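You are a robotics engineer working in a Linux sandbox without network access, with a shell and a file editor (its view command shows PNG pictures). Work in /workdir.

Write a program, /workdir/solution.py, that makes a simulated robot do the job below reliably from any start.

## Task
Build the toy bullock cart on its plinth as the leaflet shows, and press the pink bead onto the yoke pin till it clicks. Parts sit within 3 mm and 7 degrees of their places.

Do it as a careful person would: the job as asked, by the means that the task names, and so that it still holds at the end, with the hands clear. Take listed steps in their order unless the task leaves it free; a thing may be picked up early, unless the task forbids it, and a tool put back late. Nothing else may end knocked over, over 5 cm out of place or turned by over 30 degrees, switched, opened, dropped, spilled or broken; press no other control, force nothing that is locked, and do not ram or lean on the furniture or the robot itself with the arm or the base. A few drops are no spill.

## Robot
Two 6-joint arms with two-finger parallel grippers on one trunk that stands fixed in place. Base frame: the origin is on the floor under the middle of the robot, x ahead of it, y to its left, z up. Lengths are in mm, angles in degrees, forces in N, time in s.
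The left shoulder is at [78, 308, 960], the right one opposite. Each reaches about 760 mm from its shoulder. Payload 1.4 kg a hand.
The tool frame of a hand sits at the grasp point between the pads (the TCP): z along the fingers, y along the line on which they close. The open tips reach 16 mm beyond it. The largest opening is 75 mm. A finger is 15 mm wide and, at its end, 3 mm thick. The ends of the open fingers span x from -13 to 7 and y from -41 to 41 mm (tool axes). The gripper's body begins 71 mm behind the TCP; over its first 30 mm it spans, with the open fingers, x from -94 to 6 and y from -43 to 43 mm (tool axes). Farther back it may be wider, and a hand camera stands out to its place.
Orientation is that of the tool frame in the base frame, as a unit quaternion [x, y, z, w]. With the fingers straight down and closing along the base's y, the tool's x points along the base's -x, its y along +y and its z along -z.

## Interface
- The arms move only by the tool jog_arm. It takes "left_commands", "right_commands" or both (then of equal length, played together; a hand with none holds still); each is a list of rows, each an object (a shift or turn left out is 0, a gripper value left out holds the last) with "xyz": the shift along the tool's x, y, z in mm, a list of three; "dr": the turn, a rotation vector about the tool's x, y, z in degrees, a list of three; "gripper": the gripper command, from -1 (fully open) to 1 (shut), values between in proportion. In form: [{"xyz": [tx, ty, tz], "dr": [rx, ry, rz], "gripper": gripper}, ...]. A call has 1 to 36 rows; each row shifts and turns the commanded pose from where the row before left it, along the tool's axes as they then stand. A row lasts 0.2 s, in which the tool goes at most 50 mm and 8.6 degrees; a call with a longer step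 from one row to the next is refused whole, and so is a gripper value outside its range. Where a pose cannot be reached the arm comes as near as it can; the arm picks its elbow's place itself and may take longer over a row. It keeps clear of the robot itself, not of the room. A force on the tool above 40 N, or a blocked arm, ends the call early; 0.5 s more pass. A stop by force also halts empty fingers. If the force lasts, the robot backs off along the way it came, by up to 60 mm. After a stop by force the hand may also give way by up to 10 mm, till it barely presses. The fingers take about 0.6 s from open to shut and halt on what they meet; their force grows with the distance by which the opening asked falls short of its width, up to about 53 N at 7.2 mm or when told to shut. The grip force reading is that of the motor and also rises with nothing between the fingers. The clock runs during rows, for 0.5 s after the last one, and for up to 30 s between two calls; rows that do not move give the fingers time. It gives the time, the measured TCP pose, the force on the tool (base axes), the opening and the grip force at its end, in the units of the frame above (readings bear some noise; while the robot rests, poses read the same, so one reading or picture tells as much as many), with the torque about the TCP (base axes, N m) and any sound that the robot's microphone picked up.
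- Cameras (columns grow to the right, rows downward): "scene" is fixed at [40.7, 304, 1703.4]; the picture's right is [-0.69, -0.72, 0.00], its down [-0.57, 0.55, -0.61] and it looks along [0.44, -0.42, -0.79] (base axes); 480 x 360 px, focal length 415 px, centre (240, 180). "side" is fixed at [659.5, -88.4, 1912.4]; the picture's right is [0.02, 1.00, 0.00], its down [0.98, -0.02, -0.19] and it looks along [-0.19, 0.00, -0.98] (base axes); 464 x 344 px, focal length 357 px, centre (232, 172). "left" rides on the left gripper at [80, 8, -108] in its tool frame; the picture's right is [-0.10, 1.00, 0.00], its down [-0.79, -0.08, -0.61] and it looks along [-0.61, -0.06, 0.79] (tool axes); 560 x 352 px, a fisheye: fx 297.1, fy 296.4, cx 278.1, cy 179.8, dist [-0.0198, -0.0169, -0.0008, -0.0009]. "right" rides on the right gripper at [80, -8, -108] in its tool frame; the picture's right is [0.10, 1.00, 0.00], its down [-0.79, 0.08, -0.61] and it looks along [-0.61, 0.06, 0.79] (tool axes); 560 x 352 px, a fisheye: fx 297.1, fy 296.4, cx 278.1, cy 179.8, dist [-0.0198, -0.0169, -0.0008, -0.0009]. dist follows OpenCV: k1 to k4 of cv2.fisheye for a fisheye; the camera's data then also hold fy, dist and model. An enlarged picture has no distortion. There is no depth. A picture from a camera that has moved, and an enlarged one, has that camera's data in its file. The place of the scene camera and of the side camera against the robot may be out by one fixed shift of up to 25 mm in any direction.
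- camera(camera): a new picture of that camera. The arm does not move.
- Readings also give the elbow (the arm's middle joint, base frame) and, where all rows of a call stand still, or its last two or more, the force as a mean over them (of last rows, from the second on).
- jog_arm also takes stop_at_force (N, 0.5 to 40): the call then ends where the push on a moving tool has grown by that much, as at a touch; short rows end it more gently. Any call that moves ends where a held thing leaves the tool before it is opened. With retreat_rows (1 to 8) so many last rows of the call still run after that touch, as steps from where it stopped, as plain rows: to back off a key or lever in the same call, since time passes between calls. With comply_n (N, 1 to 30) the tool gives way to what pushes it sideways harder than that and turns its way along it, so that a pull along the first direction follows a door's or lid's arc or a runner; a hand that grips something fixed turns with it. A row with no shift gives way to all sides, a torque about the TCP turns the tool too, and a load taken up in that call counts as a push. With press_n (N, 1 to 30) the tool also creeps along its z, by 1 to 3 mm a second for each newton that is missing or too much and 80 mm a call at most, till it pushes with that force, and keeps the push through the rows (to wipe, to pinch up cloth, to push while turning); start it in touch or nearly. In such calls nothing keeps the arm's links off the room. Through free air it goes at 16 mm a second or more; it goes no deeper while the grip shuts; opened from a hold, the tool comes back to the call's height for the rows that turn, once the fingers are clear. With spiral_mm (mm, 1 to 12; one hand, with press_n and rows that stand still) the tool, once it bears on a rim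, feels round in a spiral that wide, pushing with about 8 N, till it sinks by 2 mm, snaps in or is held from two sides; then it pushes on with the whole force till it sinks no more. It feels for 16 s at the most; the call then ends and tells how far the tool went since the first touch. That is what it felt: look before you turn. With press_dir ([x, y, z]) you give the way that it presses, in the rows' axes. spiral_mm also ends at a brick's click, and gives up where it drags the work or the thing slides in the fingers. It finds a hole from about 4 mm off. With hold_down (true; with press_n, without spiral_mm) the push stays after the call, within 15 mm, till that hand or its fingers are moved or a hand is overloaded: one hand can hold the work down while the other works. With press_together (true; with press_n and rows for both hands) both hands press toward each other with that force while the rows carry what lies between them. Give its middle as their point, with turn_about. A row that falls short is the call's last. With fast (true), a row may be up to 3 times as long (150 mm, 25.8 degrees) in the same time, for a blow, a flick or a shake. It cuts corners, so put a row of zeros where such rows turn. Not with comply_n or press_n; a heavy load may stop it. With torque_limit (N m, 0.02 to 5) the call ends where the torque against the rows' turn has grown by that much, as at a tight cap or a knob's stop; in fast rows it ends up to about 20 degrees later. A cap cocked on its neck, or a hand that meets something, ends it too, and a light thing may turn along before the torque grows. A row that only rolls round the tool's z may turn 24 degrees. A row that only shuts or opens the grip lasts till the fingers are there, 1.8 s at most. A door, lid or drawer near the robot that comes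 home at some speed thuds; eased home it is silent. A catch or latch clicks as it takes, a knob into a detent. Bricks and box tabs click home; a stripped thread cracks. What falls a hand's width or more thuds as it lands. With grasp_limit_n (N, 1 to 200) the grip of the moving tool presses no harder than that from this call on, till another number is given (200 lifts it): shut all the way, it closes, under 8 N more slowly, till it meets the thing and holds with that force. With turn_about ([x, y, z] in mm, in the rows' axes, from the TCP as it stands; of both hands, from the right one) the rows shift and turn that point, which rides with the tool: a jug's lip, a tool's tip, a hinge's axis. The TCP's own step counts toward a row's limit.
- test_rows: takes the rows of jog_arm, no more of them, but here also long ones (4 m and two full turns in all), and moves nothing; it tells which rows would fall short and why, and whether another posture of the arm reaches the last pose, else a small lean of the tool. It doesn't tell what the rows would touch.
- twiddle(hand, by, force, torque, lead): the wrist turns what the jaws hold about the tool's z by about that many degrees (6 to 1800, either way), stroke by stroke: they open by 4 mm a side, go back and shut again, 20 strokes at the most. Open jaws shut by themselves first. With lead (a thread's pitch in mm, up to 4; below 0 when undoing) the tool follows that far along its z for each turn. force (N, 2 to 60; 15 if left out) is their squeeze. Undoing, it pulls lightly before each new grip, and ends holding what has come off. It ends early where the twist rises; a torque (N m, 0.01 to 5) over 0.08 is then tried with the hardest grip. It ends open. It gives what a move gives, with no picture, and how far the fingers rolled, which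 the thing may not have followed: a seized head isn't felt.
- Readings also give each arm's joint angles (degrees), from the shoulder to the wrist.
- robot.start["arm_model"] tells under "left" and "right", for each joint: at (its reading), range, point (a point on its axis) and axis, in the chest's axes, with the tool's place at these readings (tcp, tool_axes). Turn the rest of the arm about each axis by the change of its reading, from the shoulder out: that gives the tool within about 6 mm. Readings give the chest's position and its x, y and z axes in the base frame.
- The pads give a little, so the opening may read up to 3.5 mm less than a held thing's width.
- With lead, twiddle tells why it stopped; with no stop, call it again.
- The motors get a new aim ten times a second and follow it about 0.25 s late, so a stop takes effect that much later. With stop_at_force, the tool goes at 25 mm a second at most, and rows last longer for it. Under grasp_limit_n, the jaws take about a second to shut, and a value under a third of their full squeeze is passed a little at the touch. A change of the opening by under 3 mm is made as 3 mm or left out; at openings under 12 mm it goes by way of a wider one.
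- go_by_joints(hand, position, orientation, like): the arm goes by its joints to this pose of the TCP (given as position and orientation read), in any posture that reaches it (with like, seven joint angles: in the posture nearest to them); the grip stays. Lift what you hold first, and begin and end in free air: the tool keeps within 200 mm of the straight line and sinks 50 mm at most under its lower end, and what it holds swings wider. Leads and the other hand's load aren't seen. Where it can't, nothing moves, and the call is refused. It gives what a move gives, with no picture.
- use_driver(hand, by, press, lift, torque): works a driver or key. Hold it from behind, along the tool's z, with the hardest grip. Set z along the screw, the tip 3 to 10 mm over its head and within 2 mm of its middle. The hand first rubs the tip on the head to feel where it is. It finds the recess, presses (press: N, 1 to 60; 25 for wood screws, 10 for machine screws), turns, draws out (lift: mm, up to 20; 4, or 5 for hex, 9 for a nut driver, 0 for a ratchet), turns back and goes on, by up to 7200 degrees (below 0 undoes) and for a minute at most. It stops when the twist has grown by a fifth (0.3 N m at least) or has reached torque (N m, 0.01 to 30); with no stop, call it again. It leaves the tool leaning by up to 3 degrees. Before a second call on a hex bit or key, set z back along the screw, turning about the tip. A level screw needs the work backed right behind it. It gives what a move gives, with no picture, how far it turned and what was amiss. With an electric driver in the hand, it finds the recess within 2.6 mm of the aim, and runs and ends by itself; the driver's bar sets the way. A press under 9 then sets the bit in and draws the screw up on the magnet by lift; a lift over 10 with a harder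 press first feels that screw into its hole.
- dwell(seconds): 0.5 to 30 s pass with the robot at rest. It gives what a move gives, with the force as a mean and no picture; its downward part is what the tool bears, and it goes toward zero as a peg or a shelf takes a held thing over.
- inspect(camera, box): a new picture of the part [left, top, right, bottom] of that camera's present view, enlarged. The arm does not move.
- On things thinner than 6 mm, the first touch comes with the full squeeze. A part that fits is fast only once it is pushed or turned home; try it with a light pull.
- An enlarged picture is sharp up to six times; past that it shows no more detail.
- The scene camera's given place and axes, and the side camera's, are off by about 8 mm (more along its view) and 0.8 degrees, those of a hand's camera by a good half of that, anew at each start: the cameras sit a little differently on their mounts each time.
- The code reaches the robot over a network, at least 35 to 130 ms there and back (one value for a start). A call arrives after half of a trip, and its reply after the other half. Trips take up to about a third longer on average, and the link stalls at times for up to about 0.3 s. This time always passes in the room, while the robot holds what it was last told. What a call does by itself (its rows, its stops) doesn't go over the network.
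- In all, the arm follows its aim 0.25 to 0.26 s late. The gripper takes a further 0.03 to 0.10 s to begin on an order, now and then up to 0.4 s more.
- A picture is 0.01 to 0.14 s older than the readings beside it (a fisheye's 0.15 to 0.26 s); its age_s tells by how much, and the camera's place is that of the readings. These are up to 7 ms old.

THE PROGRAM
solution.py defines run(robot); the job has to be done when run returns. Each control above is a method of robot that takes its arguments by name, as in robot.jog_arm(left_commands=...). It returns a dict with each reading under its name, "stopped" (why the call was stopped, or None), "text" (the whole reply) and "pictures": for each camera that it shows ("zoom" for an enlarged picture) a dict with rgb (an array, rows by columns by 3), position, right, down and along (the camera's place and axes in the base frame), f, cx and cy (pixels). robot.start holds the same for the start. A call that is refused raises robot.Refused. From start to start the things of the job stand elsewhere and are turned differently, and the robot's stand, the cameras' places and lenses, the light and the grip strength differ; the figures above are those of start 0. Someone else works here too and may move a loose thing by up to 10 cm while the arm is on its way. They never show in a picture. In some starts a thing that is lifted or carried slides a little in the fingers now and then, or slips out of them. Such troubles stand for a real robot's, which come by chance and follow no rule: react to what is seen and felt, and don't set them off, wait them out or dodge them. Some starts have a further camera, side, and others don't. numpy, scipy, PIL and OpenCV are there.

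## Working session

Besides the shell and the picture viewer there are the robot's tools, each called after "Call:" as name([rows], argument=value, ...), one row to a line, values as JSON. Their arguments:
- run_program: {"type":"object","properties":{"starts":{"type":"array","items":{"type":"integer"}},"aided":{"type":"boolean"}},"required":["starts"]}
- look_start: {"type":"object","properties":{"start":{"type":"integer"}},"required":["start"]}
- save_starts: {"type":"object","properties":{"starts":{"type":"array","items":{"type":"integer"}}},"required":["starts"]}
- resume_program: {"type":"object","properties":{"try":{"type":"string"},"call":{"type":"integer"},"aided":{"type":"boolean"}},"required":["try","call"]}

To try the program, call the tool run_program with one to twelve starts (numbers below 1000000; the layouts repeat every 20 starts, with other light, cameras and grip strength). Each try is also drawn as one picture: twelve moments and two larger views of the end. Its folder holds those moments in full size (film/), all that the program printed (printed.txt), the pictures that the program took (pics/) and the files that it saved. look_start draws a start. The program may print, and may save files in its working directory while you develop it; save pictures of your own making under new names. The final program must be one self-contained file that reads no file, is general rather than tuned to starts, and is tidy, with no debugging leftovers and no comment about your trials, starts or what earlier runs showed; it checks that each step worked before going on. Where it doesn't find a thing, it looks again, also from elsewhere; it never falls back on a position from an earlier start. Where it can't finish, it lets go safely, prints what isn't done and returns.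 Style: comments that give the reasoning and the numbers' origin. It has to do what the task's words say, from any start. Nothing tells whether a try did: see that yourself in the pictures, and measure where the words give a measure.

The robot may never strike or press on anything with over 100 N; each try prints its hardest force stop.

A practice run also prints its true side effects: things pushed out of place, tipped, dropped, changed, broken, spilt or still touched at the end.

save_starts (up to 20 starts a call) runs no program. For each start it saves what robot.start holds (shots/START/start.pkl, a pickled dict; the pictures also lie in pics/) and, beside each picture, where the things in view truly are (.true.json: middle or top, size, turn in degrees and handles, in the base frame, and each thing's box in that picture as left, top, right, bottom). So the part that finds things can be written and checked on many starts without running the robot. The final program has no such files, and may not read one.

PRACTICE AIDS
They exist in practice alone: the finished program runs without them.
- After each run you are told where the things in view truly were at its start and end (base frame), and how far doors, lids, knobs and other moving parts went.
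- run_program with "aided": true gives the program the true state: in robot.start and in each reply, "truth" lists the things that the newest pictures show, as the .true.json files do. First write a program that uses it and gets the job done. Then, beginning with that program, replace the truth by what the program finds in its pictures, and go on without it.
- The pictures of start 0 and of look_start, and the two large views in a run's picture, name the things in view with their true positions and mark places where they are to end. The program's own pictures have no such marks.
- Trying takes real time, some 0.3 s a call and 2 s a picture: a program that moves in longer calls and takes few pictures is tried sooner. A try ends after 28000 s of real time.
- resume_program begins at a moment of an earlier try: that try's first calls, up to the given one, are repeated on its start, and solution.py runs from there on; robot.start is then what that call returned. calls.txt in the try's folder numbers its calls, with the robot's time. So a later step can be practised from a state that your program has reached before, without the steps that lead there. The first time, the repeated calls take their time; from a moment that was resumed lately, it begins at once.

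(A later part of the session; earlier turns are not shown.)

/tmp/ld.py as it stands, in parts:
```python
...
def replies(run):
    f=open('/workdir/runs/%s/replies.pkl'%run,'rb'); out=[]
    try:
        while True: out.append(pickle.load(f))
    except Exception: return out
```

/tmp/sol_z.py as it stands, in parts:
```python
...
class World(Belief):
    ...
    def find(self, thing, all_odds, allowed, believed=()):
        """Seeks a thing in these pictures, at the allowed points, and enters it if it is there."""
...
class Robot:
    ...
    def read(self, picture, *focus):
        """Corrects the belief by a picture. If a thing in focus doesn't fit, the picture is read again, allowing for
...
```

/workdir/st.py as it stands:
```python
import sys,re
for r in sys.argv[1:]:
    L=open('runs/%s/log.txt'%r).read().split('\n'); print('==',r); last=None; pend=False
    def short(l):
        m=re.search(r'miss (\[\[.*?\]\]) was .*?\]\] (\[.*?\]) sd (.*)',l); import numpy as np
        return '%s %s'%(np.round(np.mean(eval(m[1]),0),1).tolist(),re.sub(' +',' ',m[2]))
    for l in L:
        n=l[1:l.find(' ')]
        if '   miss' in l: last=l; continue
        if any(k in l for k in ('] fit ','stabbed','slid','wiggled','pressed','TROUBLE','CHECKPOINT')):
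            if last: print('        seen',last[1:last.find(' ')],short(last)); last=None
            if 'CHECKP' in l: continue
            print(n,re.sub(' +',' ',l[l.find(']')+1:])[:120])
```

```bash
cd /workdir; python st.py 027_start4 027_start9 | cut -c1-130; grep -v "trim\|width" runs/027_start4/log.txt | sed 's/ was .*\]\] \[/ [/' | awk -F'[[ ]' '$2>=150 && $2<=235' | cut -c1-330
```

```text
== 027_start4
78  fit bed at [411. 7. 806.] z [ 0.52 -0.01 -0.86] q [-48. 29. 109. 23. 20. -44.]
        seen 90 [1.7, -0.1, 14.8] [ 0.1 -0.2 -0. ]
94  stabbed [[-1.83, -0.81, -1.47], [-1.81, -1.02, 0.41]] lag [ 0. 1.6 0.4 -0.8 -0.1 -0.1]
        seen 100 [-0.5, -0.4, 0.5] [ 0.2 -0.2 0.1]
119  fit yoke at [ 411. -158. 816.] z [-0.16 0.34 -0.93] q [11. 48. 70. 65. 22. 7.]
        seen 129 [1.1, 0.6, 26.6] [-0.2 -0.8 0.3]
132  stabbed [[-0.92, 0.01, 5.6], [-0.91, -0.24, 6.24]] lag [ 0. 1.2 0.6 -1. 0. 0. ]
        seen 134 [-1.2, 0.4, 7.5] [-2.1 0.6 0. ]
135  slid [[-3.05, 1.57, -0.14], [-3.04, 1.96, 0.57]] lag [-0.1 1.1 0.5 -1.4 -0.4 -1. ]
        seen 141 [0.0, 0.4, 0.2] [-1. 0.4 0.7]
147  fit bead at [ 409. -158. 822.] z [ 0.93 -0.02 -0.38] q [-66. 48. 84. 6. 55. -41.]
        seen 169 [2.5, 0.6, 18.7] [-0.7 -0.1 -2.8]
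171  stabbed [[-0.24, -0.19, 0.52]] lag [ 0.1 1.3 0. -1. -0.2 0. ]
        seen 173 [0.1, -1.6, 2.6] [-6.1 0.8 -3. ]
174  wiggled [[0.35, -1.59, 1.92]]
        seen 180 [0.1, -0.5, 2.0] [-2. -1. -2.9]
180  TROUBLE loose
185  TROUBLE the bead is not between the fingers
199  fit bead at [ 411. -158. 823.] z [-0.12 0. -0.99] q [20. 43. 77. 67. 3. 22.]
        seen 201 [-0.7, 0.2, 0.7] [-9.8 -2.8 0.1]
202  pressed 4 [[-0.29, 2.46, -1.86]] [-9.3 -3. 0.1] False moved [ 0. 0.2 0.1 -0.7 -0.4 0. ] lag [-0.1 2.1 1.1 -1.7 -1.1 -0.
        seen 203 [0.2, 0.4, 0.3] [-10.7 -6.3 -1.5]
204  pressed 8 [[0.65, 0.89, -0.46]] [-10.7 -6.3 -1.6] False moved [-0.1 0.1 0. -0.1 0. 0. ] lag [-0. 3.2 1.7 -3.9 -2.1 -0.2
        seen 205 [1.0, 0.6, 0.3] [-10. -9.4 -1.2]
206  pressed 12 [[1.95, 0.82, -0.16]] [-10. -9.4 -1.2] False moved [-0.1 0. 0.1 -0.1 -0.1 -0.1] lag [-0.1 4.4 2.1 -5.4 -2.6 
        seen 207 [0.0, -0.4, 0.7] [-10.5 -9.1 -0.9]
208  pressed 17 [[0.24, -0.17, -1.43]] [-10.6 -9.3 -0.9] False moved [ 0. 0.3 0. -0.2 -0.1 0. ] lag [-0.2 5.3 2.8 -7.2 -3.3 
        seen 209 [1.1, 0.2, -0.0] [ -9.1 -11. -0.6]
210  pressed 23 [[1.11, -0.23, -1.09]] [ -9.2 -11.1 -0.7] False moved [ 0. 0.1 0.1 -0.1 0. 0.1] lag [-0.3 7. 3.4 -9.7 -4.3 -
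        seen 211 [1.3, 0.5, -0.4] [ -7.8 -12.3 -0.4]
212  pressed 30 [[2.19, -1.24, -6.38]] [ -8.4 -12.5 -0.2] False moved [ 0. 0.8 0.2 -0.3 -0.1 -0.1] lag [ -0.4 8.1 4.2 -12.2 
        seen 213 [6.5, 1.6, 0.4] [ -1.4 -16.4 -0.4]
215  TROUBLE the bead does not click
215  TROUBLE giving up on bead
233  TROUBLE audit bed
233  TROUBLE audit yoke
233  TROUBLE not all parts are seen in their places
255  fit bed at [412. 4. 806.] z [ 0.82 -0.3 -0.49] q [ 65. 45. 95. 31. -61. 46.]
        seen 275 [-0.8, 1.3, 15.9] [-0.2 0.5 0.2]
277  stabbed [[0.22, 0.47, 6.77], [0.22, 0.54, 7.0]] lag [ 0. 2.1 -0. -1.7 0.3 0.1]
278  wiggled [[-0.68, -1.61, 1.76], [-0.67, -1.62, 3.1]]
        seen 280 [-0.4, -0.8, 3.9] [-1.2 0.5 -0.1]
281  slid [[-1.08, -0.48, 3.52], [-1.07, -0.6, 4.39]] lag [ 0.1 1.9 0.5 -1. -0.5 -0.1]
        seen 283 [-0.1, -0.1, 3.0] [0.2 0.2 0. ]
284  wiggled [[0.25, -1.31, -1.59], [0.25, -1.85, -1.72]]
        seen 290 [0.1, -0.4, -0.2] [ 0.2 -0.5 0.2]
== 027_start9
58  fit bed at [417. -20. 806.] z [ 0.19 -0.27 -0.95] q [-41. 42. 84. 38. -8. 14.]
        seen 71 [-1.9, -0.2, 17.2] [-0.7 0.5 -0. ]
77  stabbed [[0.95, -0.89, 1.26], [0.97, -1.11, -0.84]] lag [-0.1 1.4 1. -1.5 -0.1 -0.1]
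        seen 83 [-0.4, 0.1, 0.6] [ 0. -0.1 -0. ]
96  fit yoke at [322. 117. 815.] z [ 0.26 0.22 -0.94] q [58. 48. 67. 43. -7. 23.]
        seen 108 [-2.6, 1.6, 22.9] [ 0.2 -0.1 -0.8]
112  stabbed [[-0.94, -1.21, 4.12], [-0.92, -1.22, 2.85]] lag [ 0. 0.6 1.4 -1.1 -0. -0.1]
        seen 114 [-0.1, 0.2, 2.8] [0.3 0. 0.5]
115  wiggled [[-0.32, 0.81, -1.27], [-0.32, 0.92, -1.53]]
        seen 121 [-0.1, 0.2, 0.0] [0.7 0.2 0. ]
125  TROUBLE something holds the left arm up
137  TROUBLE the fingers do not get round the bead
155  TROUBLE the fingers do not get round the bead
155  TROUBLE giving up on bead
[150 276/318]     look left j0 bed 0.69 bead 0.74
[150 276/318]    miss [[1.12, -10.78, 38.11]] [-2.2 -1.1 -2. ] sd [3.1  1.64 0.4 ]
[151 280/322]    views 21 [(9.2, [0.35, 0.61, -0.71]), (9.7, [0.41, 0.72, -0.56]), (10.5, [0.18, 0.68, -0.71])] took [ 0.35  0.61 -0.71]
[152 280/324]     look right j0 bed 0.79 bead 0.62
[152 280/324]    miss [[0.67, -11.62, 38.02]] [-2.6  0.5 -1.9] sd [3.31 0.68 0.38]
[155 283/328]     look left j0 bed 0.65 bead 0.71
[155 283/328]    miss [[1.88, 0.26, 22.61]] [-0.1 -1.7 -0.5] sd [0.36 0.78 0.18]
[156 283/330]     look right j1 bed 0.60 bead 0.84
[156 283/330]    miss [[1.39, -0.21, 22.58]] [-3.1 -2.8  0. ] sd [1.14 0.95 1.13]
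[157 289/335]    views 32 [(11.4, [-0.01, 0.92, -0.38]), (11.7, [0.25, 0.95, -0.2]), (12.0, [-0.01, 0.83, -0.55])] took [-0.01  0.92 -0.38]
[158 289/336]     look right j0 bed 0.60 bead 0.66
[158 289/336]    miss [[0.55, -0.03, 22.59]] [-2.8 -2.2  0.1] sd [0.86 0.47 0.38]
[162 294/342]     look left j0 bed 0.78 bead 0.69
[162 294/342]    miss [[1.84, 2.54, 21.03]] [-0.4 -1.8 -1.5] sd [0.72 0.75 0.17]
[163 294/343]     look right j0 bed 0.59 bead 0.68
[163 294/343]    miss [[1.7, 2.39, 21.13]] [-0.3 -1.3 -1.6] sd [0.73 0.58 0.21]
[168 300/349]     look left j0 bed 0.71 bead 0.64
[168 300/349]    miss [[2.66, 0.73, 18.61]] [-0.8 -0.3 -2.8] sd [0.3  0.83 0.14]
[169 300/351]     look right j0 bed 0.60 bead 0.68
[169 300/351]    miss [[2.52, 0.62, 18.74]] [-0.7 -0.1 -2.8] sd [0.39 0.69 0.19]
[171 304/354]    stabbed [[-0.24, -0.19, 0.52]] lag [ 0.1  1.3  0.  -1.  -0.2  0. ]
[172 304/356]     look left j1 bed 0.69 bead 0.59
[172 304/356]    miss [[-0.03, -1.4, 2.63]] [-9.5  1.4 -3.2] sd [0.4  1.66 0.36]
[173 304/358]     look right j0 bed 0.55 bead 0.71
[173 304/358]    miss [[0.07, -1.57, 2.59]] [-6.1  0.8 -3. ] sd [0.47 0.29 0.24]
[173 304/358]    lean 70.38342616180684 [-66.  51.  86.  -3.  57. -34.]
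[174 310/364]    wiggled [[0.35, -1.59, 1.92]]
[175 310/365]     look left j0 bed 0.64 bead 0.67
[175 310/365]    miss [[0.38, -1.82, 2.21]] [-8.8  0.8 -3.4] sd [0.36 1.21 0.27]
[176 310/367]     look right j0 bed 0.57 bead 0.70
[176 310/367]    miss [[0.41, -1.78, 2.26]] [-6.4  0.4 -2.9] sd [0.46 0.31 0.24]
[179 315/371]     look left j0 bed 0.72 bead 0.78
[179 315/371]    miss [[0.14, -0.56, 2.1]] [-2.9 -0.7 -2.9] sd [0.24 0.4  0.31]
[180 315/373]     look right j0 bed 0.65 bead 0.78
[180 315/373]    miss [[0.14, -0.47, 2.02]] [-2.  -1.  -2.9] sd [0.23 0.24 0.18]
[180 315/373] TROUBLE loose
[180 315/373] CHECKPOINT 180 2
[180 315/373] pick bead right cost 1.4 direct w 15.1 at [ 410. -158.  845.] z [ 0.07  0.   -1.  ] grasp [ 1.  0. 21.] q [23. 32. 95. 49. -2. 13.]
[183 329/381]     look right j0 bead 0.74
[185 332/383]     look right j0 
[185 332/383] TROUBLE the bead is not between the fingers
[189 338/388]     look right j0 bed 0.79 yoke 0.85 plint 0.59
[189 338/388]    unsure yoke 0.85 [[-0.1, 0.0, 1.7], [-0.0, 0.1, 3.1]] 2
[191 342/392]     look right j0 yoke 0.87 plint 0.83
[191 342/392] CHECKPOINT 191 2
[193 345/394]     look right j0 
[193 345/395]     find bead True (array([ 412., -158.,  833.]), array([-0.  ,  0.01,  1.  ])) ['794 0.79 334', '756 0.76 292']
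[193 345/396] pick bead right cost 2.6 direct w 15.1 at [ 413. -158.  844.] z [-0.1  -0.01 -0.99] grasp [ 0.  1. 21.] q [20. 42. 80. 63.  4. 21.]
[195 349/399]     look right j0 bead 0.73
[197 352/401]     look right j0 bead 0.74
[198 354/402]   grasp error [-0.4  0.5 -0.3] [ 0.8 -1.1 -1. ]
[199 355/403] fit bead at [ 411. -158.  823.] z [-0.12  0.   -0.99] q [20. 43. 77. 67.  3. 22.]
[200 361/410]    views 36 [(10.9, [0.69, -0.69, -0.21]), (11.1, [0.46, -0.8, -0.39]), (11.2, [0.49, -0.85, -0.21])] took [ 0.69 -0.69 -0.21]
[201 361/412]     look left j1 bed 0.73 bead 0.57
[201 361/412]    miss [[-0.67, 0.17, 0.68]] [-9.8 -2.8  0.1] sd [1.22 1.28 0.56]
[201 361/412]    lean 7.133798185601066 [20. 42. 80. 63.  3. 22.]
[203 363/416]     look left j0 bed 0.73 bead 0.57
[203 363/416]    miss [[0.15, 0.44, 0.28]] [-10.7  -6.3  -1.5] sd [1.43 1.55 0.65]
[205 365/420]     look left j0 bed 0.74 bead 0.58
[205 365/420]    miss [[0.95, 0.58, 0.32]] [-10.   -9.4  -1.2] sd [1.46 1.58 0.65]
[207 367/424]     look left j0 bed 0.74 bead 0.61
[207 367/424]    miss [[0.03, -0.39, 0.71]] [-10.5  -9.1  -0.9] sd [1.44 1.58 0.67]
[209 369/428]     look left j0 bed 0.74 bead 0.62
[209 369/428]    miss [[1.07, 0.15, -0.04]] [ -9.1 -11.   -0.6] sd [1.45 1.58 0.64]
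[211 371/432]     look left j0 bed 0.74 bead 0.58
[211 371/432]    miss [[1.28, 0.49, -0.36]] [ -7.8 -12.3  -0.4] sd [1.46 1.58 0.65]
[213 373/436]     look left j3 bed 0.74 bead 0.57
[213 373/436]    miss [[6.5, 1.64, 0.38]] [ -1.4 -16.4  -0.4] sd [2.28 2.45 0.9 ]
[215 378/441] TROUBLE the bead does not click
[215 378/441] TROUBLE giving up on bead
[216 379/443] put bead at [ 541. -402.  757.] up [-0.1   0.18  0.98] z [ 0.18  0.09 -0.98]
[218 383/450]     look right j0 tray 0.41
[222 389/457]     look right j0 bead 0.05
[222 389/457]     find bead False  []
[222 389/457] CHECKPOINT 222 2
[224 393/462]     look right j0 bed 0.08 yoke 0.05 plint 0.86
[224 393/462]    unsure bed 0.08 [[-0.0, -0.3, 0.5], [-0.0, 0.3, 0.5]] 0
[224 393/462]    unsure yoke 0.05 [[-0.0, 0.5, 0.5], [0.0, -0.5, 0.5]] 1
[226 398/467]     look left j0 bed 0.04 yoke 0.14 plint 0.58
[226 398/467]    unsure bed 0.04 [[-0.0, -0.3, 0.5], [-0.0, 0.3, 0.5]] 0
[226 398/467]    unsure yoke 0.14 [[-0.0, 0.5, 0.5], [-0.0, -0.5, 0.5]] 1
[228 404/474]     look left j0 bed 0.06 yoke 0.10 plint 0.75
[228 404/474]    unsure bed 0.06 [[-0.1, -0.3, 0.5], [-0.1, 0.3, 0.5]] 0
[228 404/474]    unsure yoke 0.1 [[-0.0, 0.5, 0.5], [0.0, -0.5, 0.5]] 1
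[230 408/479]     look right j0 bed 0.12 yoke 0.05 plint 0.60
[230 408/479]    unsure bed 0.12 [[-0.0, -0.3, 0.5], [-0.0, 0.3, 0.5]] 0
[230 408/479]    unsure yoke 0.05 [[-0.0, 0.5, 0.5], [0.0, -0.5, 0.5]] 1
[233 417/486]     look left j0 bed 0.08 yoke 0.14 plint 0.80
[233 417/486]    unsure bed 0.08 [[-0.1, -0.3, 0.5], [-0.1, 0.3, 0.5]] 0
[233 417/486]    unsure yoke 0.14 [[-0.0, 0.5, 0.5], [-0.0, -0.5, 0.5]] 1
[233 417/486] TROUBLE audit bed
[233 417/486] TROUBLE audit yoke
[233 417/486] TROUBLE not all parts are seen in their places
[233 417/486] CHECKPOINT 233 0
[235 420/490]     look left j0 bed 0.07 yoke 0.14 bead 0.44
[235 420/490]     find bed False  []
```

```bash
cd /workdir; ls /tmp/dry_*.txt; for i in 0 1 2 3 7 8 9 10 11 12 13 14 16 17 18 19; do echo "== $i"; tail -n 4 /tmp/dry_$i.txt | cut -c1-220; done; ps aux | grep -c python
```

```text
/tmp/dry_0.txt
/tmp/dry_1.txt
/tmp/dry_10.txt
/tmp/dry_11.txt
/tmp/dry_12.txt
/tmp/dry_13.txt
/tmp/dry_14.txt
/tmp/dry_15.txt
/tmp/dry_16.txt
/tmp/dry_17.txt
/tmp/dry_2.txt
/tmp/dry_3.txt
/tmp/dry_4.txt
/tmp/dry_5.txt
/tmp/dry_6.txt
/tmp/dry_7.txt
/tmp/dry_8.txt
/tmp/dry_9.txt
== 0
== 0 moves 22 total 94 fails [] 57 s
   plinth to [437. -90. 740.] [  0.   0. -75.] cost 124 stay 348 of 74 | linchpin*: L2(4)>(6 e102) | plinth: R1(30)>(29 e109) | bullock: R7(43)>(50 e132) | bullock: R3(41)>(39 e73) | bed: L5(30)>(29 e89) | wheel: L0(6)>(
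== 1
== 1 moves 22 total 93 fails [] 70 s
   plinth to [414. -60. 740.] [  0.   0. -85.] cost 122 stay 311 of 87 | plinth: R1(30)>(31 e97) | bullock: R0(15)>(17 e84) | bullock: R9(44)>via[406 -520 1.0](45 e119) R0(6)>(7 e91) | bed: L5(30)>(30 e107) | wheel: L0(3
== 2
== 2 moves 22 total 66 fails [] 66 s
   plinth to [352.   0. 740.] [  0.   0. -90.] cost 80 stay 258 of 84 | driver*: R1(1)>(0 e100) | plinth: L1(30)>(33 e122) | bullock: R0(6)>(6 e88) | bullock: R1(25)>(23 e130) | bed: L1(6)>(5 e96) | wheel: L0(3)>(2 e83) 
== 3
== 3 moves 21 total 67 fails [] 51 s
   plinth to [436. -81. 740.] [  0.   0. -75.] cost 89 stay 262 of 66 | linchpin*: L2(4)>(9 e101) | plinth: R0(18)>(17 e81) | bullock: R0(5)>(5 e74) | bullock: R3(30)>(30 e94) | bed: L5(30)>(31 e93) | wheel: L0(6)>(6 e64
== 7
== 7 moves 20 total 42 fails [] 46 s
   plinth to [439.  -1. 740.] [  0.   0. -20.] cost 60 stay 261 of 76 | plinth: L1(30)>(30 e72) | bullock: R0(16)>(16 e61) | bullock: R1(33)>(33 e81) | bed: L1(6)>(6 e72) | wheel: L0(3)>(1 e74) | wheel: L0(6)>(18 e95) | 
== 8
== 8 moves 22 total 83 fails ['bead'] 59 s
   plinth to [442.  -4. 740.] [  0.   0. -20.] cost 123 stay 246 of 96 | plinth: L0(6)>(3 e55) | bullock: R0(16)>(15 e71) | bullock: R27(49)>via[404 203 0.0](49 e66) L16(30)>via[530 144 1.0](60 e135) L0(18)>(18 e56) | be
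== 9
== 9 moves 23 total 69 fails [] 61 s
   plinth to [390.  31. 740.] [  0.   0. -20.] cost 73 stay 134 of 95 | bullock*: R4(2)>(1 e86) | plinth: L0(6)>(8 e90) | bullock: R19(48)>via[464 -320 1.0](43 e81) R4(6)>(6 e56) | bullock: R0(7)>(5 e68) | bed: L0(6)>(7 
== 10
== 10 moves 22 total 67 fails [] 59 s
   plinth to [364.  58. 740.] [ 0.  0. 95.] cost 86 stay 281 of 73 | linchpin*: L2(4)>(8 e108) | plinth: L0(6)>(6 e81) | bullock: R17(38)>via[447 -423 1.0](78 e133) R0(16)>(16 e69) | bullock: R1(22)>(24 e74) | bed: L2(18
== 11
== 11 moves 22 total 62 fails [] 52 s
   plinth to [425. -75. 740.] [  0.   0. -50.] cost 67 stay 206 of 90 | bead*: L3(1)>(0 e69) | plinth: R0(6)>(6 e79) | bullock: R0(6)>(5 e88) | bullock: R1(30)>(31 e74) | bed: L2(6)>(7 e78) | wheel: L0(6)>(5 e63) | wheel
== 12
== 12 moves 23 total 82 fails [] 63 s
   plinth to [302.  15. 740.] [  0.   0. -90.] cost 82 stay 123 of 72 | plinth: L0(6)>(6 e106) | bullock: R0(14)>(17 e117) | bullock: R26(25)>via[474 -450 0.0](24 e87) R13(15)>via[570 54 1.0](75 e71) L1(23)>(24 e118) | b
== 13
== 13 moves 20 total 63 fails [] 64 s
   plinth to [487.   5. 740.] [  0.   0. -34.] cost 98 stay 256 of 72 | plinth: L1(30)>(27 e67) | bullock: R2(16)>(16 e55) | bullock: R1(30)>(29 e66) | bed: L5(18)>(18 e75) | wheel: L0(6)>(5 e66) | wheel: L0(6)>(8 e69) |
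== 14
== 14 moves 20 total 72 fails [] 64 s
   plinth to [402.   4. 740.] [  0.   0. -90.] cost 123 stay 360 of 70 | plinth: R2(30)>(31 e64) | bullock: R0(12)>(7 e80) | bullock: R1(28)>(30 e104) | bed: L5(30)>(31 e124) | wheel: L0(3)>(2 e91) | wheel: L0(3)>(21 e85
== 16
== 16 moves 21 total 55 fails [] 48 s
   plinth to [387.   3. 740.] [  0.   0. -20.] cost 75 stay 171 of 85 | plinth: L0(18)>(17 e97) | bullock: R7(13)>(75 e131) | bullock: R2(20)>(53 e135) | bed: L0(6)>(6 e102) | wheel: L0(3)>(4 e93) | wheel: L0(3)>(1 e78) 
== 17
== 18
== 19
4tail: cannot open '/tmp/dry_18.txt' for reading: No such file or directory
tail: cannot open '/tmp/dry_19.txt' for reading: No such file or directory
```

```bash
cd /workdir; cat /tmp/ld.py; python - <<'E'
exec(open('/tmp/ld.py').read())
R=replies('027_start4')
print(len(R))
for i,(n,k,r) in enumerate(R):
    if 165<=i<=218:
        t=r.get('text','') if isinstance(r,dict) else str(r)
        low=t.lower()
        idx=[low.find(w) for w in ('sound','click','hear','micro') if w in low]
        print(i,n,{a:(b if not isinstance(b,list) else len(b)) for a,b in k.items()}, r.get('stopped') if isinstance(r,dict) else None, [t[max(0,j-20):j+80] for j in idx[:1]])
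E
```

```text
import sys,os; sys.path.insert(0,'/workdir')
import dev,hook,pickle,numpy as np,time,cv2
ns=dev.load(); globals().update(ns)
np.set_printoptions(suppress=True,linewidth=200,precision=2,legacy='1.25')
class R:
    class Refused(Exception): pass
def ck(run,n): return hook.load(ns,R(),'/workdir/runs/%s/ck/%04d.pkl'%(run,n))
def replies(run):
    f=open('/workdir/runs/%s/replies.pkl'%run,'rb'); out=[]
    try:
        while True: out.append(pickle.load(f))
    except Exception: return out
295
165 jog_arm {'left_commands': 3} None []
166 jog_arm {'left_commands': 4} None []
167 jog_arm {'left_commands': 4} None []
168 inspect {'camera': 'left', 'box': 4} None []
169 inspect {'camera': 'right', 'box': 4} None []
170 jog_arm {'left_commands': 3} None []
171 jog_arm {'left_commands': 8} None []
172 inspect {'camera': 'left', 'box': 4} None []
173 inspect {'camera': 'right', 'box': 4} None []
174 jog_arm {'left_commands': 21} None []
175 inspect {'camera': 'left', 'box': 4} None []
176 inspect {'camera': 'right', 'box': 4} None []
177 jog_arm {'left_commands': 3} None []
178 jog_arm {'left_commands': 8} None []
179 inspect {'camera': 'left', 'box': 4} None []
180 inspect {'camera': 'right', 'box': 4} None []
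181 jog_arm {'left_commands': 29} None []
182 jog_arm {'right_commands': 28} None []
183 inspect {'camera': 'right', 'box': 4} None []
184 jog_arm {'right_commands': 9} None []
185 inspect {'camera': 'right', 'box': 4} None []
186 jog_arm {'right_commands': 3} None []
187 jog_arm {'right_commands': 7} None []
188 jog_arm {'right_commands': 5} None []
189 inspect {'camera': 'right', 'box': 4} None []
190 jog_arm {'right_commands': 12} None []
191 inspect {'camera': 'right', 'box': 4} None []
192 jog_arm {'right_commands': 4} None []
193 inspect {'camera': 'right', 'box': 4} None []
194 jog_arm {'right_commands': 11} None []
195 inspect {'camera': 'right', 'box': 4} None []
196 jog_arm {'right_commands': 9} None []
197 inspect {'camera': 'right', 'box': 4} None []
198 jog_arm {'right_commands': 4} None []
199 jog_arm {'right_commands': 3} None []
200 jog_arm {'left_commands': 21} None []
201 inspect {'camera': 'left', 'box': 4} None []
202 jog_arm {'right_commands': 3} None []
203 inspect {'camera': 'left', 'box': 4} None []
204 jog_arm {'right_commands': 2} None []
205 inspect {'camera': 'left', 'box': 4} None []
206 jog_arm {'right_commands': 2} None []
207 inspect {'camera': 'left', 'box': 4} None []
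208 jog_arm {'right_commands': 2} None ['0003, 0.0001, 1.0]]\nheard: snap']
209 inspect {'camera': 'left', 'box': 4} None []
210 jog_arm {'right_commands': 2} None []
211 inspect {'camera': 'left', 'box': 4} None []
212 jog_arm {'right_commands': 3} None []
213 inspect {'camera': 'left', 'box': 4} None []
214 jog_arm {'right_commands': 2} None []
215 jog_arm {'right_commands': 5} None []
216 jog_arm {'right_commands': 3} None []
217 jog_arm {'right_commands': 12} None []
218 inspect {'camera': 'right', 'box': 4} None []
```

```bash
cd /workdir; python - <<'E'
exec(open('/tmp/ld.py').read())
R=replies('027_start4')
n,k,r=R[208]
print(k); print(r['text']); print([x for x in r.keys()])
for i in range(196,217):
    n,k,r=R[i]
    if n=='jog_arm': print(i,k,r['right_position'],r['right_ft_force'],r['right_grip_width'],r['stopped'])
import glob,collections,re
for d in sorted(glob.glob('runs/02[2-7]_start*')):
    try: R=replies(d.split('/')[1])
    except Exception as e: continue
    print(d,[(i,re.findall(r'heard: (.*)',r.get('text',''))) for i,(n,k,r) in enumerate(R) if isinstance(r,dict) and 'heard' in r.get('text','')])
E
```

```text
{'right_commands': [{'xyz': [-2.836365858053739, -2.9860724408365513, 12.1654187414249], 'dr': [0.7824155242364087, -0.36043503190617765, -0.011910978917272086]}, {}]}
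t: 369.2
left_position: [284.1, -27.0, 906.7]
left_orientation: [0.301, 0.832, -0.206, 0.418]
left_ft_force: [-0.1, 0.3, 2.2]
left_moment: [0.07, 0.04, -0.02]
left_grip_width: 74.8
left_finger_force: 0.1
left_joint angles: [58.4, -0.5, 0.0, 139.2, -13.7, 100.1, 13.4]
left_elbow: [69.1, 285.0, 1223.9]
right_position: [404.3, -149.8, 838.1]
right_orientation: [0.019, 0.999, 0.009, -0.05]
right_ft_force: [-1.9, 0.2, 19.0]
right_moment: [0.07, 0.1, -0.03]
right_grip_width: 13.6
right_finger_force: 49.6
right_joint angles: [19.8, 42.3, 0.0, 80.5, 62.1, 87.1, 21.8]
right_elbow: [245.9, -232.9, 1154.8]
right joints allow a turn about the tool's z of: [100.0, -140.0]
chest position: [-0.3, 0.1, 960.0]
chest axes: [[1.0, 0.0, 0.0003], [0.0, 1.0, -0.0001], [-0.0003, 0.0001, 1.0]]
heard: snap
['stopped', 'text', 't', 'left_position', 'left_orientation', 'left_ft_force', 'left_moment', 'left_grip_width', 'left_finger_force', 'left_joint angles', 'left_elbow', 'right_position', 'right_orientation', 'right_ft_force', 'right_moment', 'right_grip_width', 'right_finger_force', 'right_joint angles', 'right_elbow', "right joints allow a turn about the tool's z of", 'chest position', 'chest axes', 'heard', 'truth', 'pictures']
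196 {'right_commands': [{'xyz': [-1.030804829523447, 1.445190108106985, -7.464130021362848], 'dr': [0.5129712653190744, -2.581336791970849, 0.6144780136538458]}, {'xyz': [2.589571957632927, -2.4016222150317645, 13.329286413283285], 'dr': [1.4706076531130958, -0.14538187952582557, 0.30318771274691997]}, {'xyz': [0.930939806831816, -1.2390159997182764, 13.333196397265965], 'dr': [0.09369661965044102, 2.085177801717146, -0.3351009918080043]}, {'xyz': [0.2714198318068952, -0.2699868256897844, 12.132711869938476], 'dr': [0.00906485768029485, 0.021525003011438056, 0.0009864344446220588]}, {'xyz': [0.7385366330261718, -0.45024898881118247, 12.058869846477933], 'dr': [0.009097046483580406, 0.021514827271176158, 0.0009896152881759632]}, {'xyz': [-0.008527274039749955, -0.06202131834254487, 4.491847007799038], 'dr': [0.0002397856729496062, -0.00011154107121196427, 2.5048950175924823e-05]}, {'xyz': [0.050616262513301535, -0.08478105272715197, 4.48126797637633], 'dr': [0.00023972838868326912, -0.0001112046243676653, 2.50309202866892e-05]}, {}, {}]} [401.9, -149.2, 843.6] [-1.9, -0.8, 1.6] 29.0 None
198 {'right_commands': [{'xyz': [-1.3919213971461204, 1.4307069740036695, -8.369008024907885], 'dr': [-0.9077416967199047, -0.7092569110238793, -0.31164224169163646]}, {'xyz': [5.33043880382013, 5.11756350248227, 14.062650943862423], 'dr': [-1.030189263089878, 2.940105153771859, 2.230493113201141]}, {'xyz': [-4.757659262049174, -3.0740937045412124, -14.381684314079052], 'dr': [0.9768063563300711, -2.9580631832150264, -0.15922916790041203]}, {'xyz': [-0.0024177547888939444, -0.4612554345391544, 0.0], 'dr': [1.732264958821004e-16, 2.025650300061542e-16, -0.6006471307007212]}]} [401.4, -147.7, 843.2] [-1.4, -0.7, 0.3] 29.0 None
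199 {'right_commands': [{'xyz': [0.5735188360002894, -0.04539623075561394, 0.18631875979906454], 'dr': [-0.28056828233655784, 0.2846933395739613, -0.17020583617428658]}, {'gripper': 1.0}, {}]} [401.3, -147.7, 843.3] [-1.6, -0.9, 0.1] 13.6 None
200 {'left_commands': [{'xyz': [-10.524614716839096, -28.648643625639338, 13.516434275520396], 'dr': [0.6777240102601173, -2.3106444404231694, 6.161167958980977], 'gripper': -1.0}, {'xyz': [-9.150828197414171, -30.601559513864988, 13.237142044166717], 'dr': [0.9960840991475991, -2.36906623906994, 6.0782739971109345]}, {'xyz': [-7.7333503841711035, -32.4510841422452, 12.835679477044778], 'dr': [1.313359157449857, -2.417785729113191, 5.982794326857014]}, {'xyz': [-6.283651676921295, -34.19091466252108, 12.315288058287933], 'dr': [1.6288203150318015, -2.456530224267874, 5.874878133677231]}, {'xyz': [-4.813365272232886, -35.81551322748673, 11.680073734628195], 'dr': [1.9417281914386224, -2.4850647779796127, 5.754702343839451]}, {'xyz': [-3.334189791574886, -37.32014710517316, 10.93498126495956], 'dr': [2.251335212434739, -2.503193454934026, 5.622471204549184]}, {'xyz': [-1.8577905645461215, -38.70092079657374, 10.085761724839927], 'dr': [2.5568880018736544, -2.5107604654694513, 5.478415796315153]}, {'xyz': [-0.39570051144971785, -39.95479979508241, 9.138933409510855], 'dr': [2.8576298406254326, -2.507651157009794, 5.322793478806935]}, {'xyz': [1.0407784112398986, -41.07962571690604, 8.101736436649844], 'dr': [3.1528031839085817, -2.4937928571425476, 5.155887271630024]}, {'xyz': [2.44067222983017, -42.07412262660148, 6.98208140510701], 'dr': [3.441652228024571, -2.4691555635008102, 4.978005171612514]}, {'xyz': [3.7934294653526877, -42.93789447953205, 5.788492517861187], 'dr': [3.723425517177717, -2.433752476169664, 4.789479408361314]},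 {'xyz': [5.089012178944813, -43.67141370232278, 4.5300456258939334], 'dr': [3.9973785807817985, -2.387640368916657, 4.590665640005046]}, {'xyz': [6.31798261356721, -44.27600103218066, 3.216301694107017], 'dr': [4.262776591410084, -2.330919796150352, 4.38194209119556]}, {'xyz': [7.471584528015001, -44.7537968350685, 1.8572362305132515], 'dr': [4.518897033337447, -2.2637351331286766, 4.163708635588817]}, {'xyz': [8.541818362508934, -45.10772422005451, 0.46316525523923247], 'dr': [4.76503237145434, -2.186274447575994, 3.9363858251690935]}, {'xyz': [9.521509428568038, -45.34144436150527, -0.9553315838408025], 'dr': [5.000492710202886, -2.098769201514495, 3.7004138689180643]}, {'xyz': [10.404368378789968, -45.45930453107226, -2.3874901171193414], 'dr': [5.224608432096184, -2.001493782776971, 3.4562515634601176]}, {'xyz': [11.185043284148037, -45.466279426525674, -3.822442329833791], 'dr': [5.436732805334364, -1.8947648663314667, 3.204375178440099]}, {'xyz': [11.85916272669374, -45.367906463384784, -5.249297944503439], 'dr': [5.636244550024912, -1.7789406062254816, 2.945277299505452]}, {}, {}]} [401.4, -147.6, 843.4] [-1.9, -0.5, 0.5] 13.6 None
202 {'right_commands': [{'xyz': [-1.1105943656913837, -2.549017013965482, 10.416763301343735], 'dr': [0.8457350660535532, 0.26954256132452775, -0.014042304771908692]}, {'xyz': [-0.8864838653727816, -2.506979711655191, 10.430063434811018], 'dr': [0.8454096138351059, 0.27119208775790116, -0.020850217225376232]}, {}]} [403.4, -148.2, 841.7] [0.2, -0.3, 5.8] 13.6 None
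204 {'right_commands': [{'xyz': [-5.352897885623065, -1.9280703190410122, 11.559673929097244], 'dr': [0.7544440848240199, -0.8434445826615314, 0.014912095535196365]}, {}]} [403.9, -148.9, 840.5] [-1.0, -0.9, 10.9] 13.6 None
206 {'right_commands': [{'xyz': [-2.658173348614582, -2.105408102010756, 10.103458002665889], 'dr': [0.5191228612956446, -0.20992115691430419, 0.03189429992584666]}, {}]} [404.2, -149.4, 840.0] [-0.2, 1.0, 15.2] 13.6 None
208 {'right_commands': [{'xyz': [-2.836365858053739, -2.9860724408365513, 12.1654187414249], 'dr': [0.7824155242364087, -0.36043503190617765, -0.011910978917272086]}, {}]} [404.3, -149.8, 838.1] [-1.9, 0.2, 19.0] 13.6 None
210 {'right_commands': [{'xyz': [-3.0016370337982607, -2.407535008895735, 16.20223851091066], 'dr': [0.8925296243966759, -0.36979665166829684, 0.0007200982591522479]}, {}]} [404.2, -150.0, 837.2] [-0.8, 0.6, 25.9] 13.6 None
212 {'right_commands': [{'xyz': [-1.1427794721186615, -1.222017165103182, 8.72572760494063], 'dr': [0.49678031367692066, -0.22215878745284667, 0.024989991379890657]}, {'xyz': [-0.9373365793539392, -1.2150917701030437, 8.710298809819506], 'dr': [0.49693064655733077, -0.22182262607493464, 0.025232010074351743]}, {}]} [402.4, -150.8, 831.0] [0.5, 1.5, 30.8] 13.6 None
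214 {'right_commands': [{'xyz': [5.128286501618675, 5.943776045503512, -38.41784452926993], 'dr': [-2.457960016827803, 0.9566485643010273, 0.04461217318900708]}, {'xyz': [9.120354505072953, 6.208075937288953, -38.43841876709655], 'dr': [-2.450502253615817, 0.9755916348240993, 0.04425268805773162]}]} [403.1, -148.8, 837.1] [3.1, 1.3, 4.0] 13.6 None
215 {'right_commands': [{'xyz': [-1.926152258815648, 1.139520360365367, -16.618512758679003], 'dr': [-0.23265490639840786, -1.3865627791700026, 0.6066278929276941]}, {'xyz': [0.33957789085229706, 0.07567479489203777, -7.346319333468159], 'dr': [0.0494213869866093, 0.00025279753253630257, 0.09462101572179966]}, {'xyz': [0.4909721190717278, 0.006421984627252186, -7.366201243241903], 'dr': [0.049421943521598684, 0.00017948248085186257, 0.09460552789256783]}, {'xyz': [0.6426953008918872, -0.06372592374371777, -7.382016550759772], 'dr': [0.049422386846740246, 0.00010615480008438861, 0.09459003649224887]}, {}]} [402.8, -151.1, 855.5] [0.6, 0.9, -3.1] 13.6 None
216 {'right_commands': [{'xyz': [1.1997647512153549, -1.9267879836576327, 3.9852542229220944], 'dr': [0.985996666989588, 0.6098904135496978, -0.050923897332656606]}, {'xyz': [0.8231862321779317, -0.15001005341775908, -14.513190161201692], 'dr': [0.09647304509347465, -0.0006146472260569914, 0.24613179784511058]}, {}]} [401.6, -154.1, 864.9] [0.2, -1.3, -3.8] 13.6 None
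runs/022_start1 []
runs/022_start3 []
runs/023_start1 []
runs/023_start3 []
runs/025_start2 []
runs/025_start5 []
runs/026_start13 []
runs/026_start4 [(115, ['thud, thud'])]
runs/027_start4 [(208, ['snap'])]
runs/027_start9 []
```

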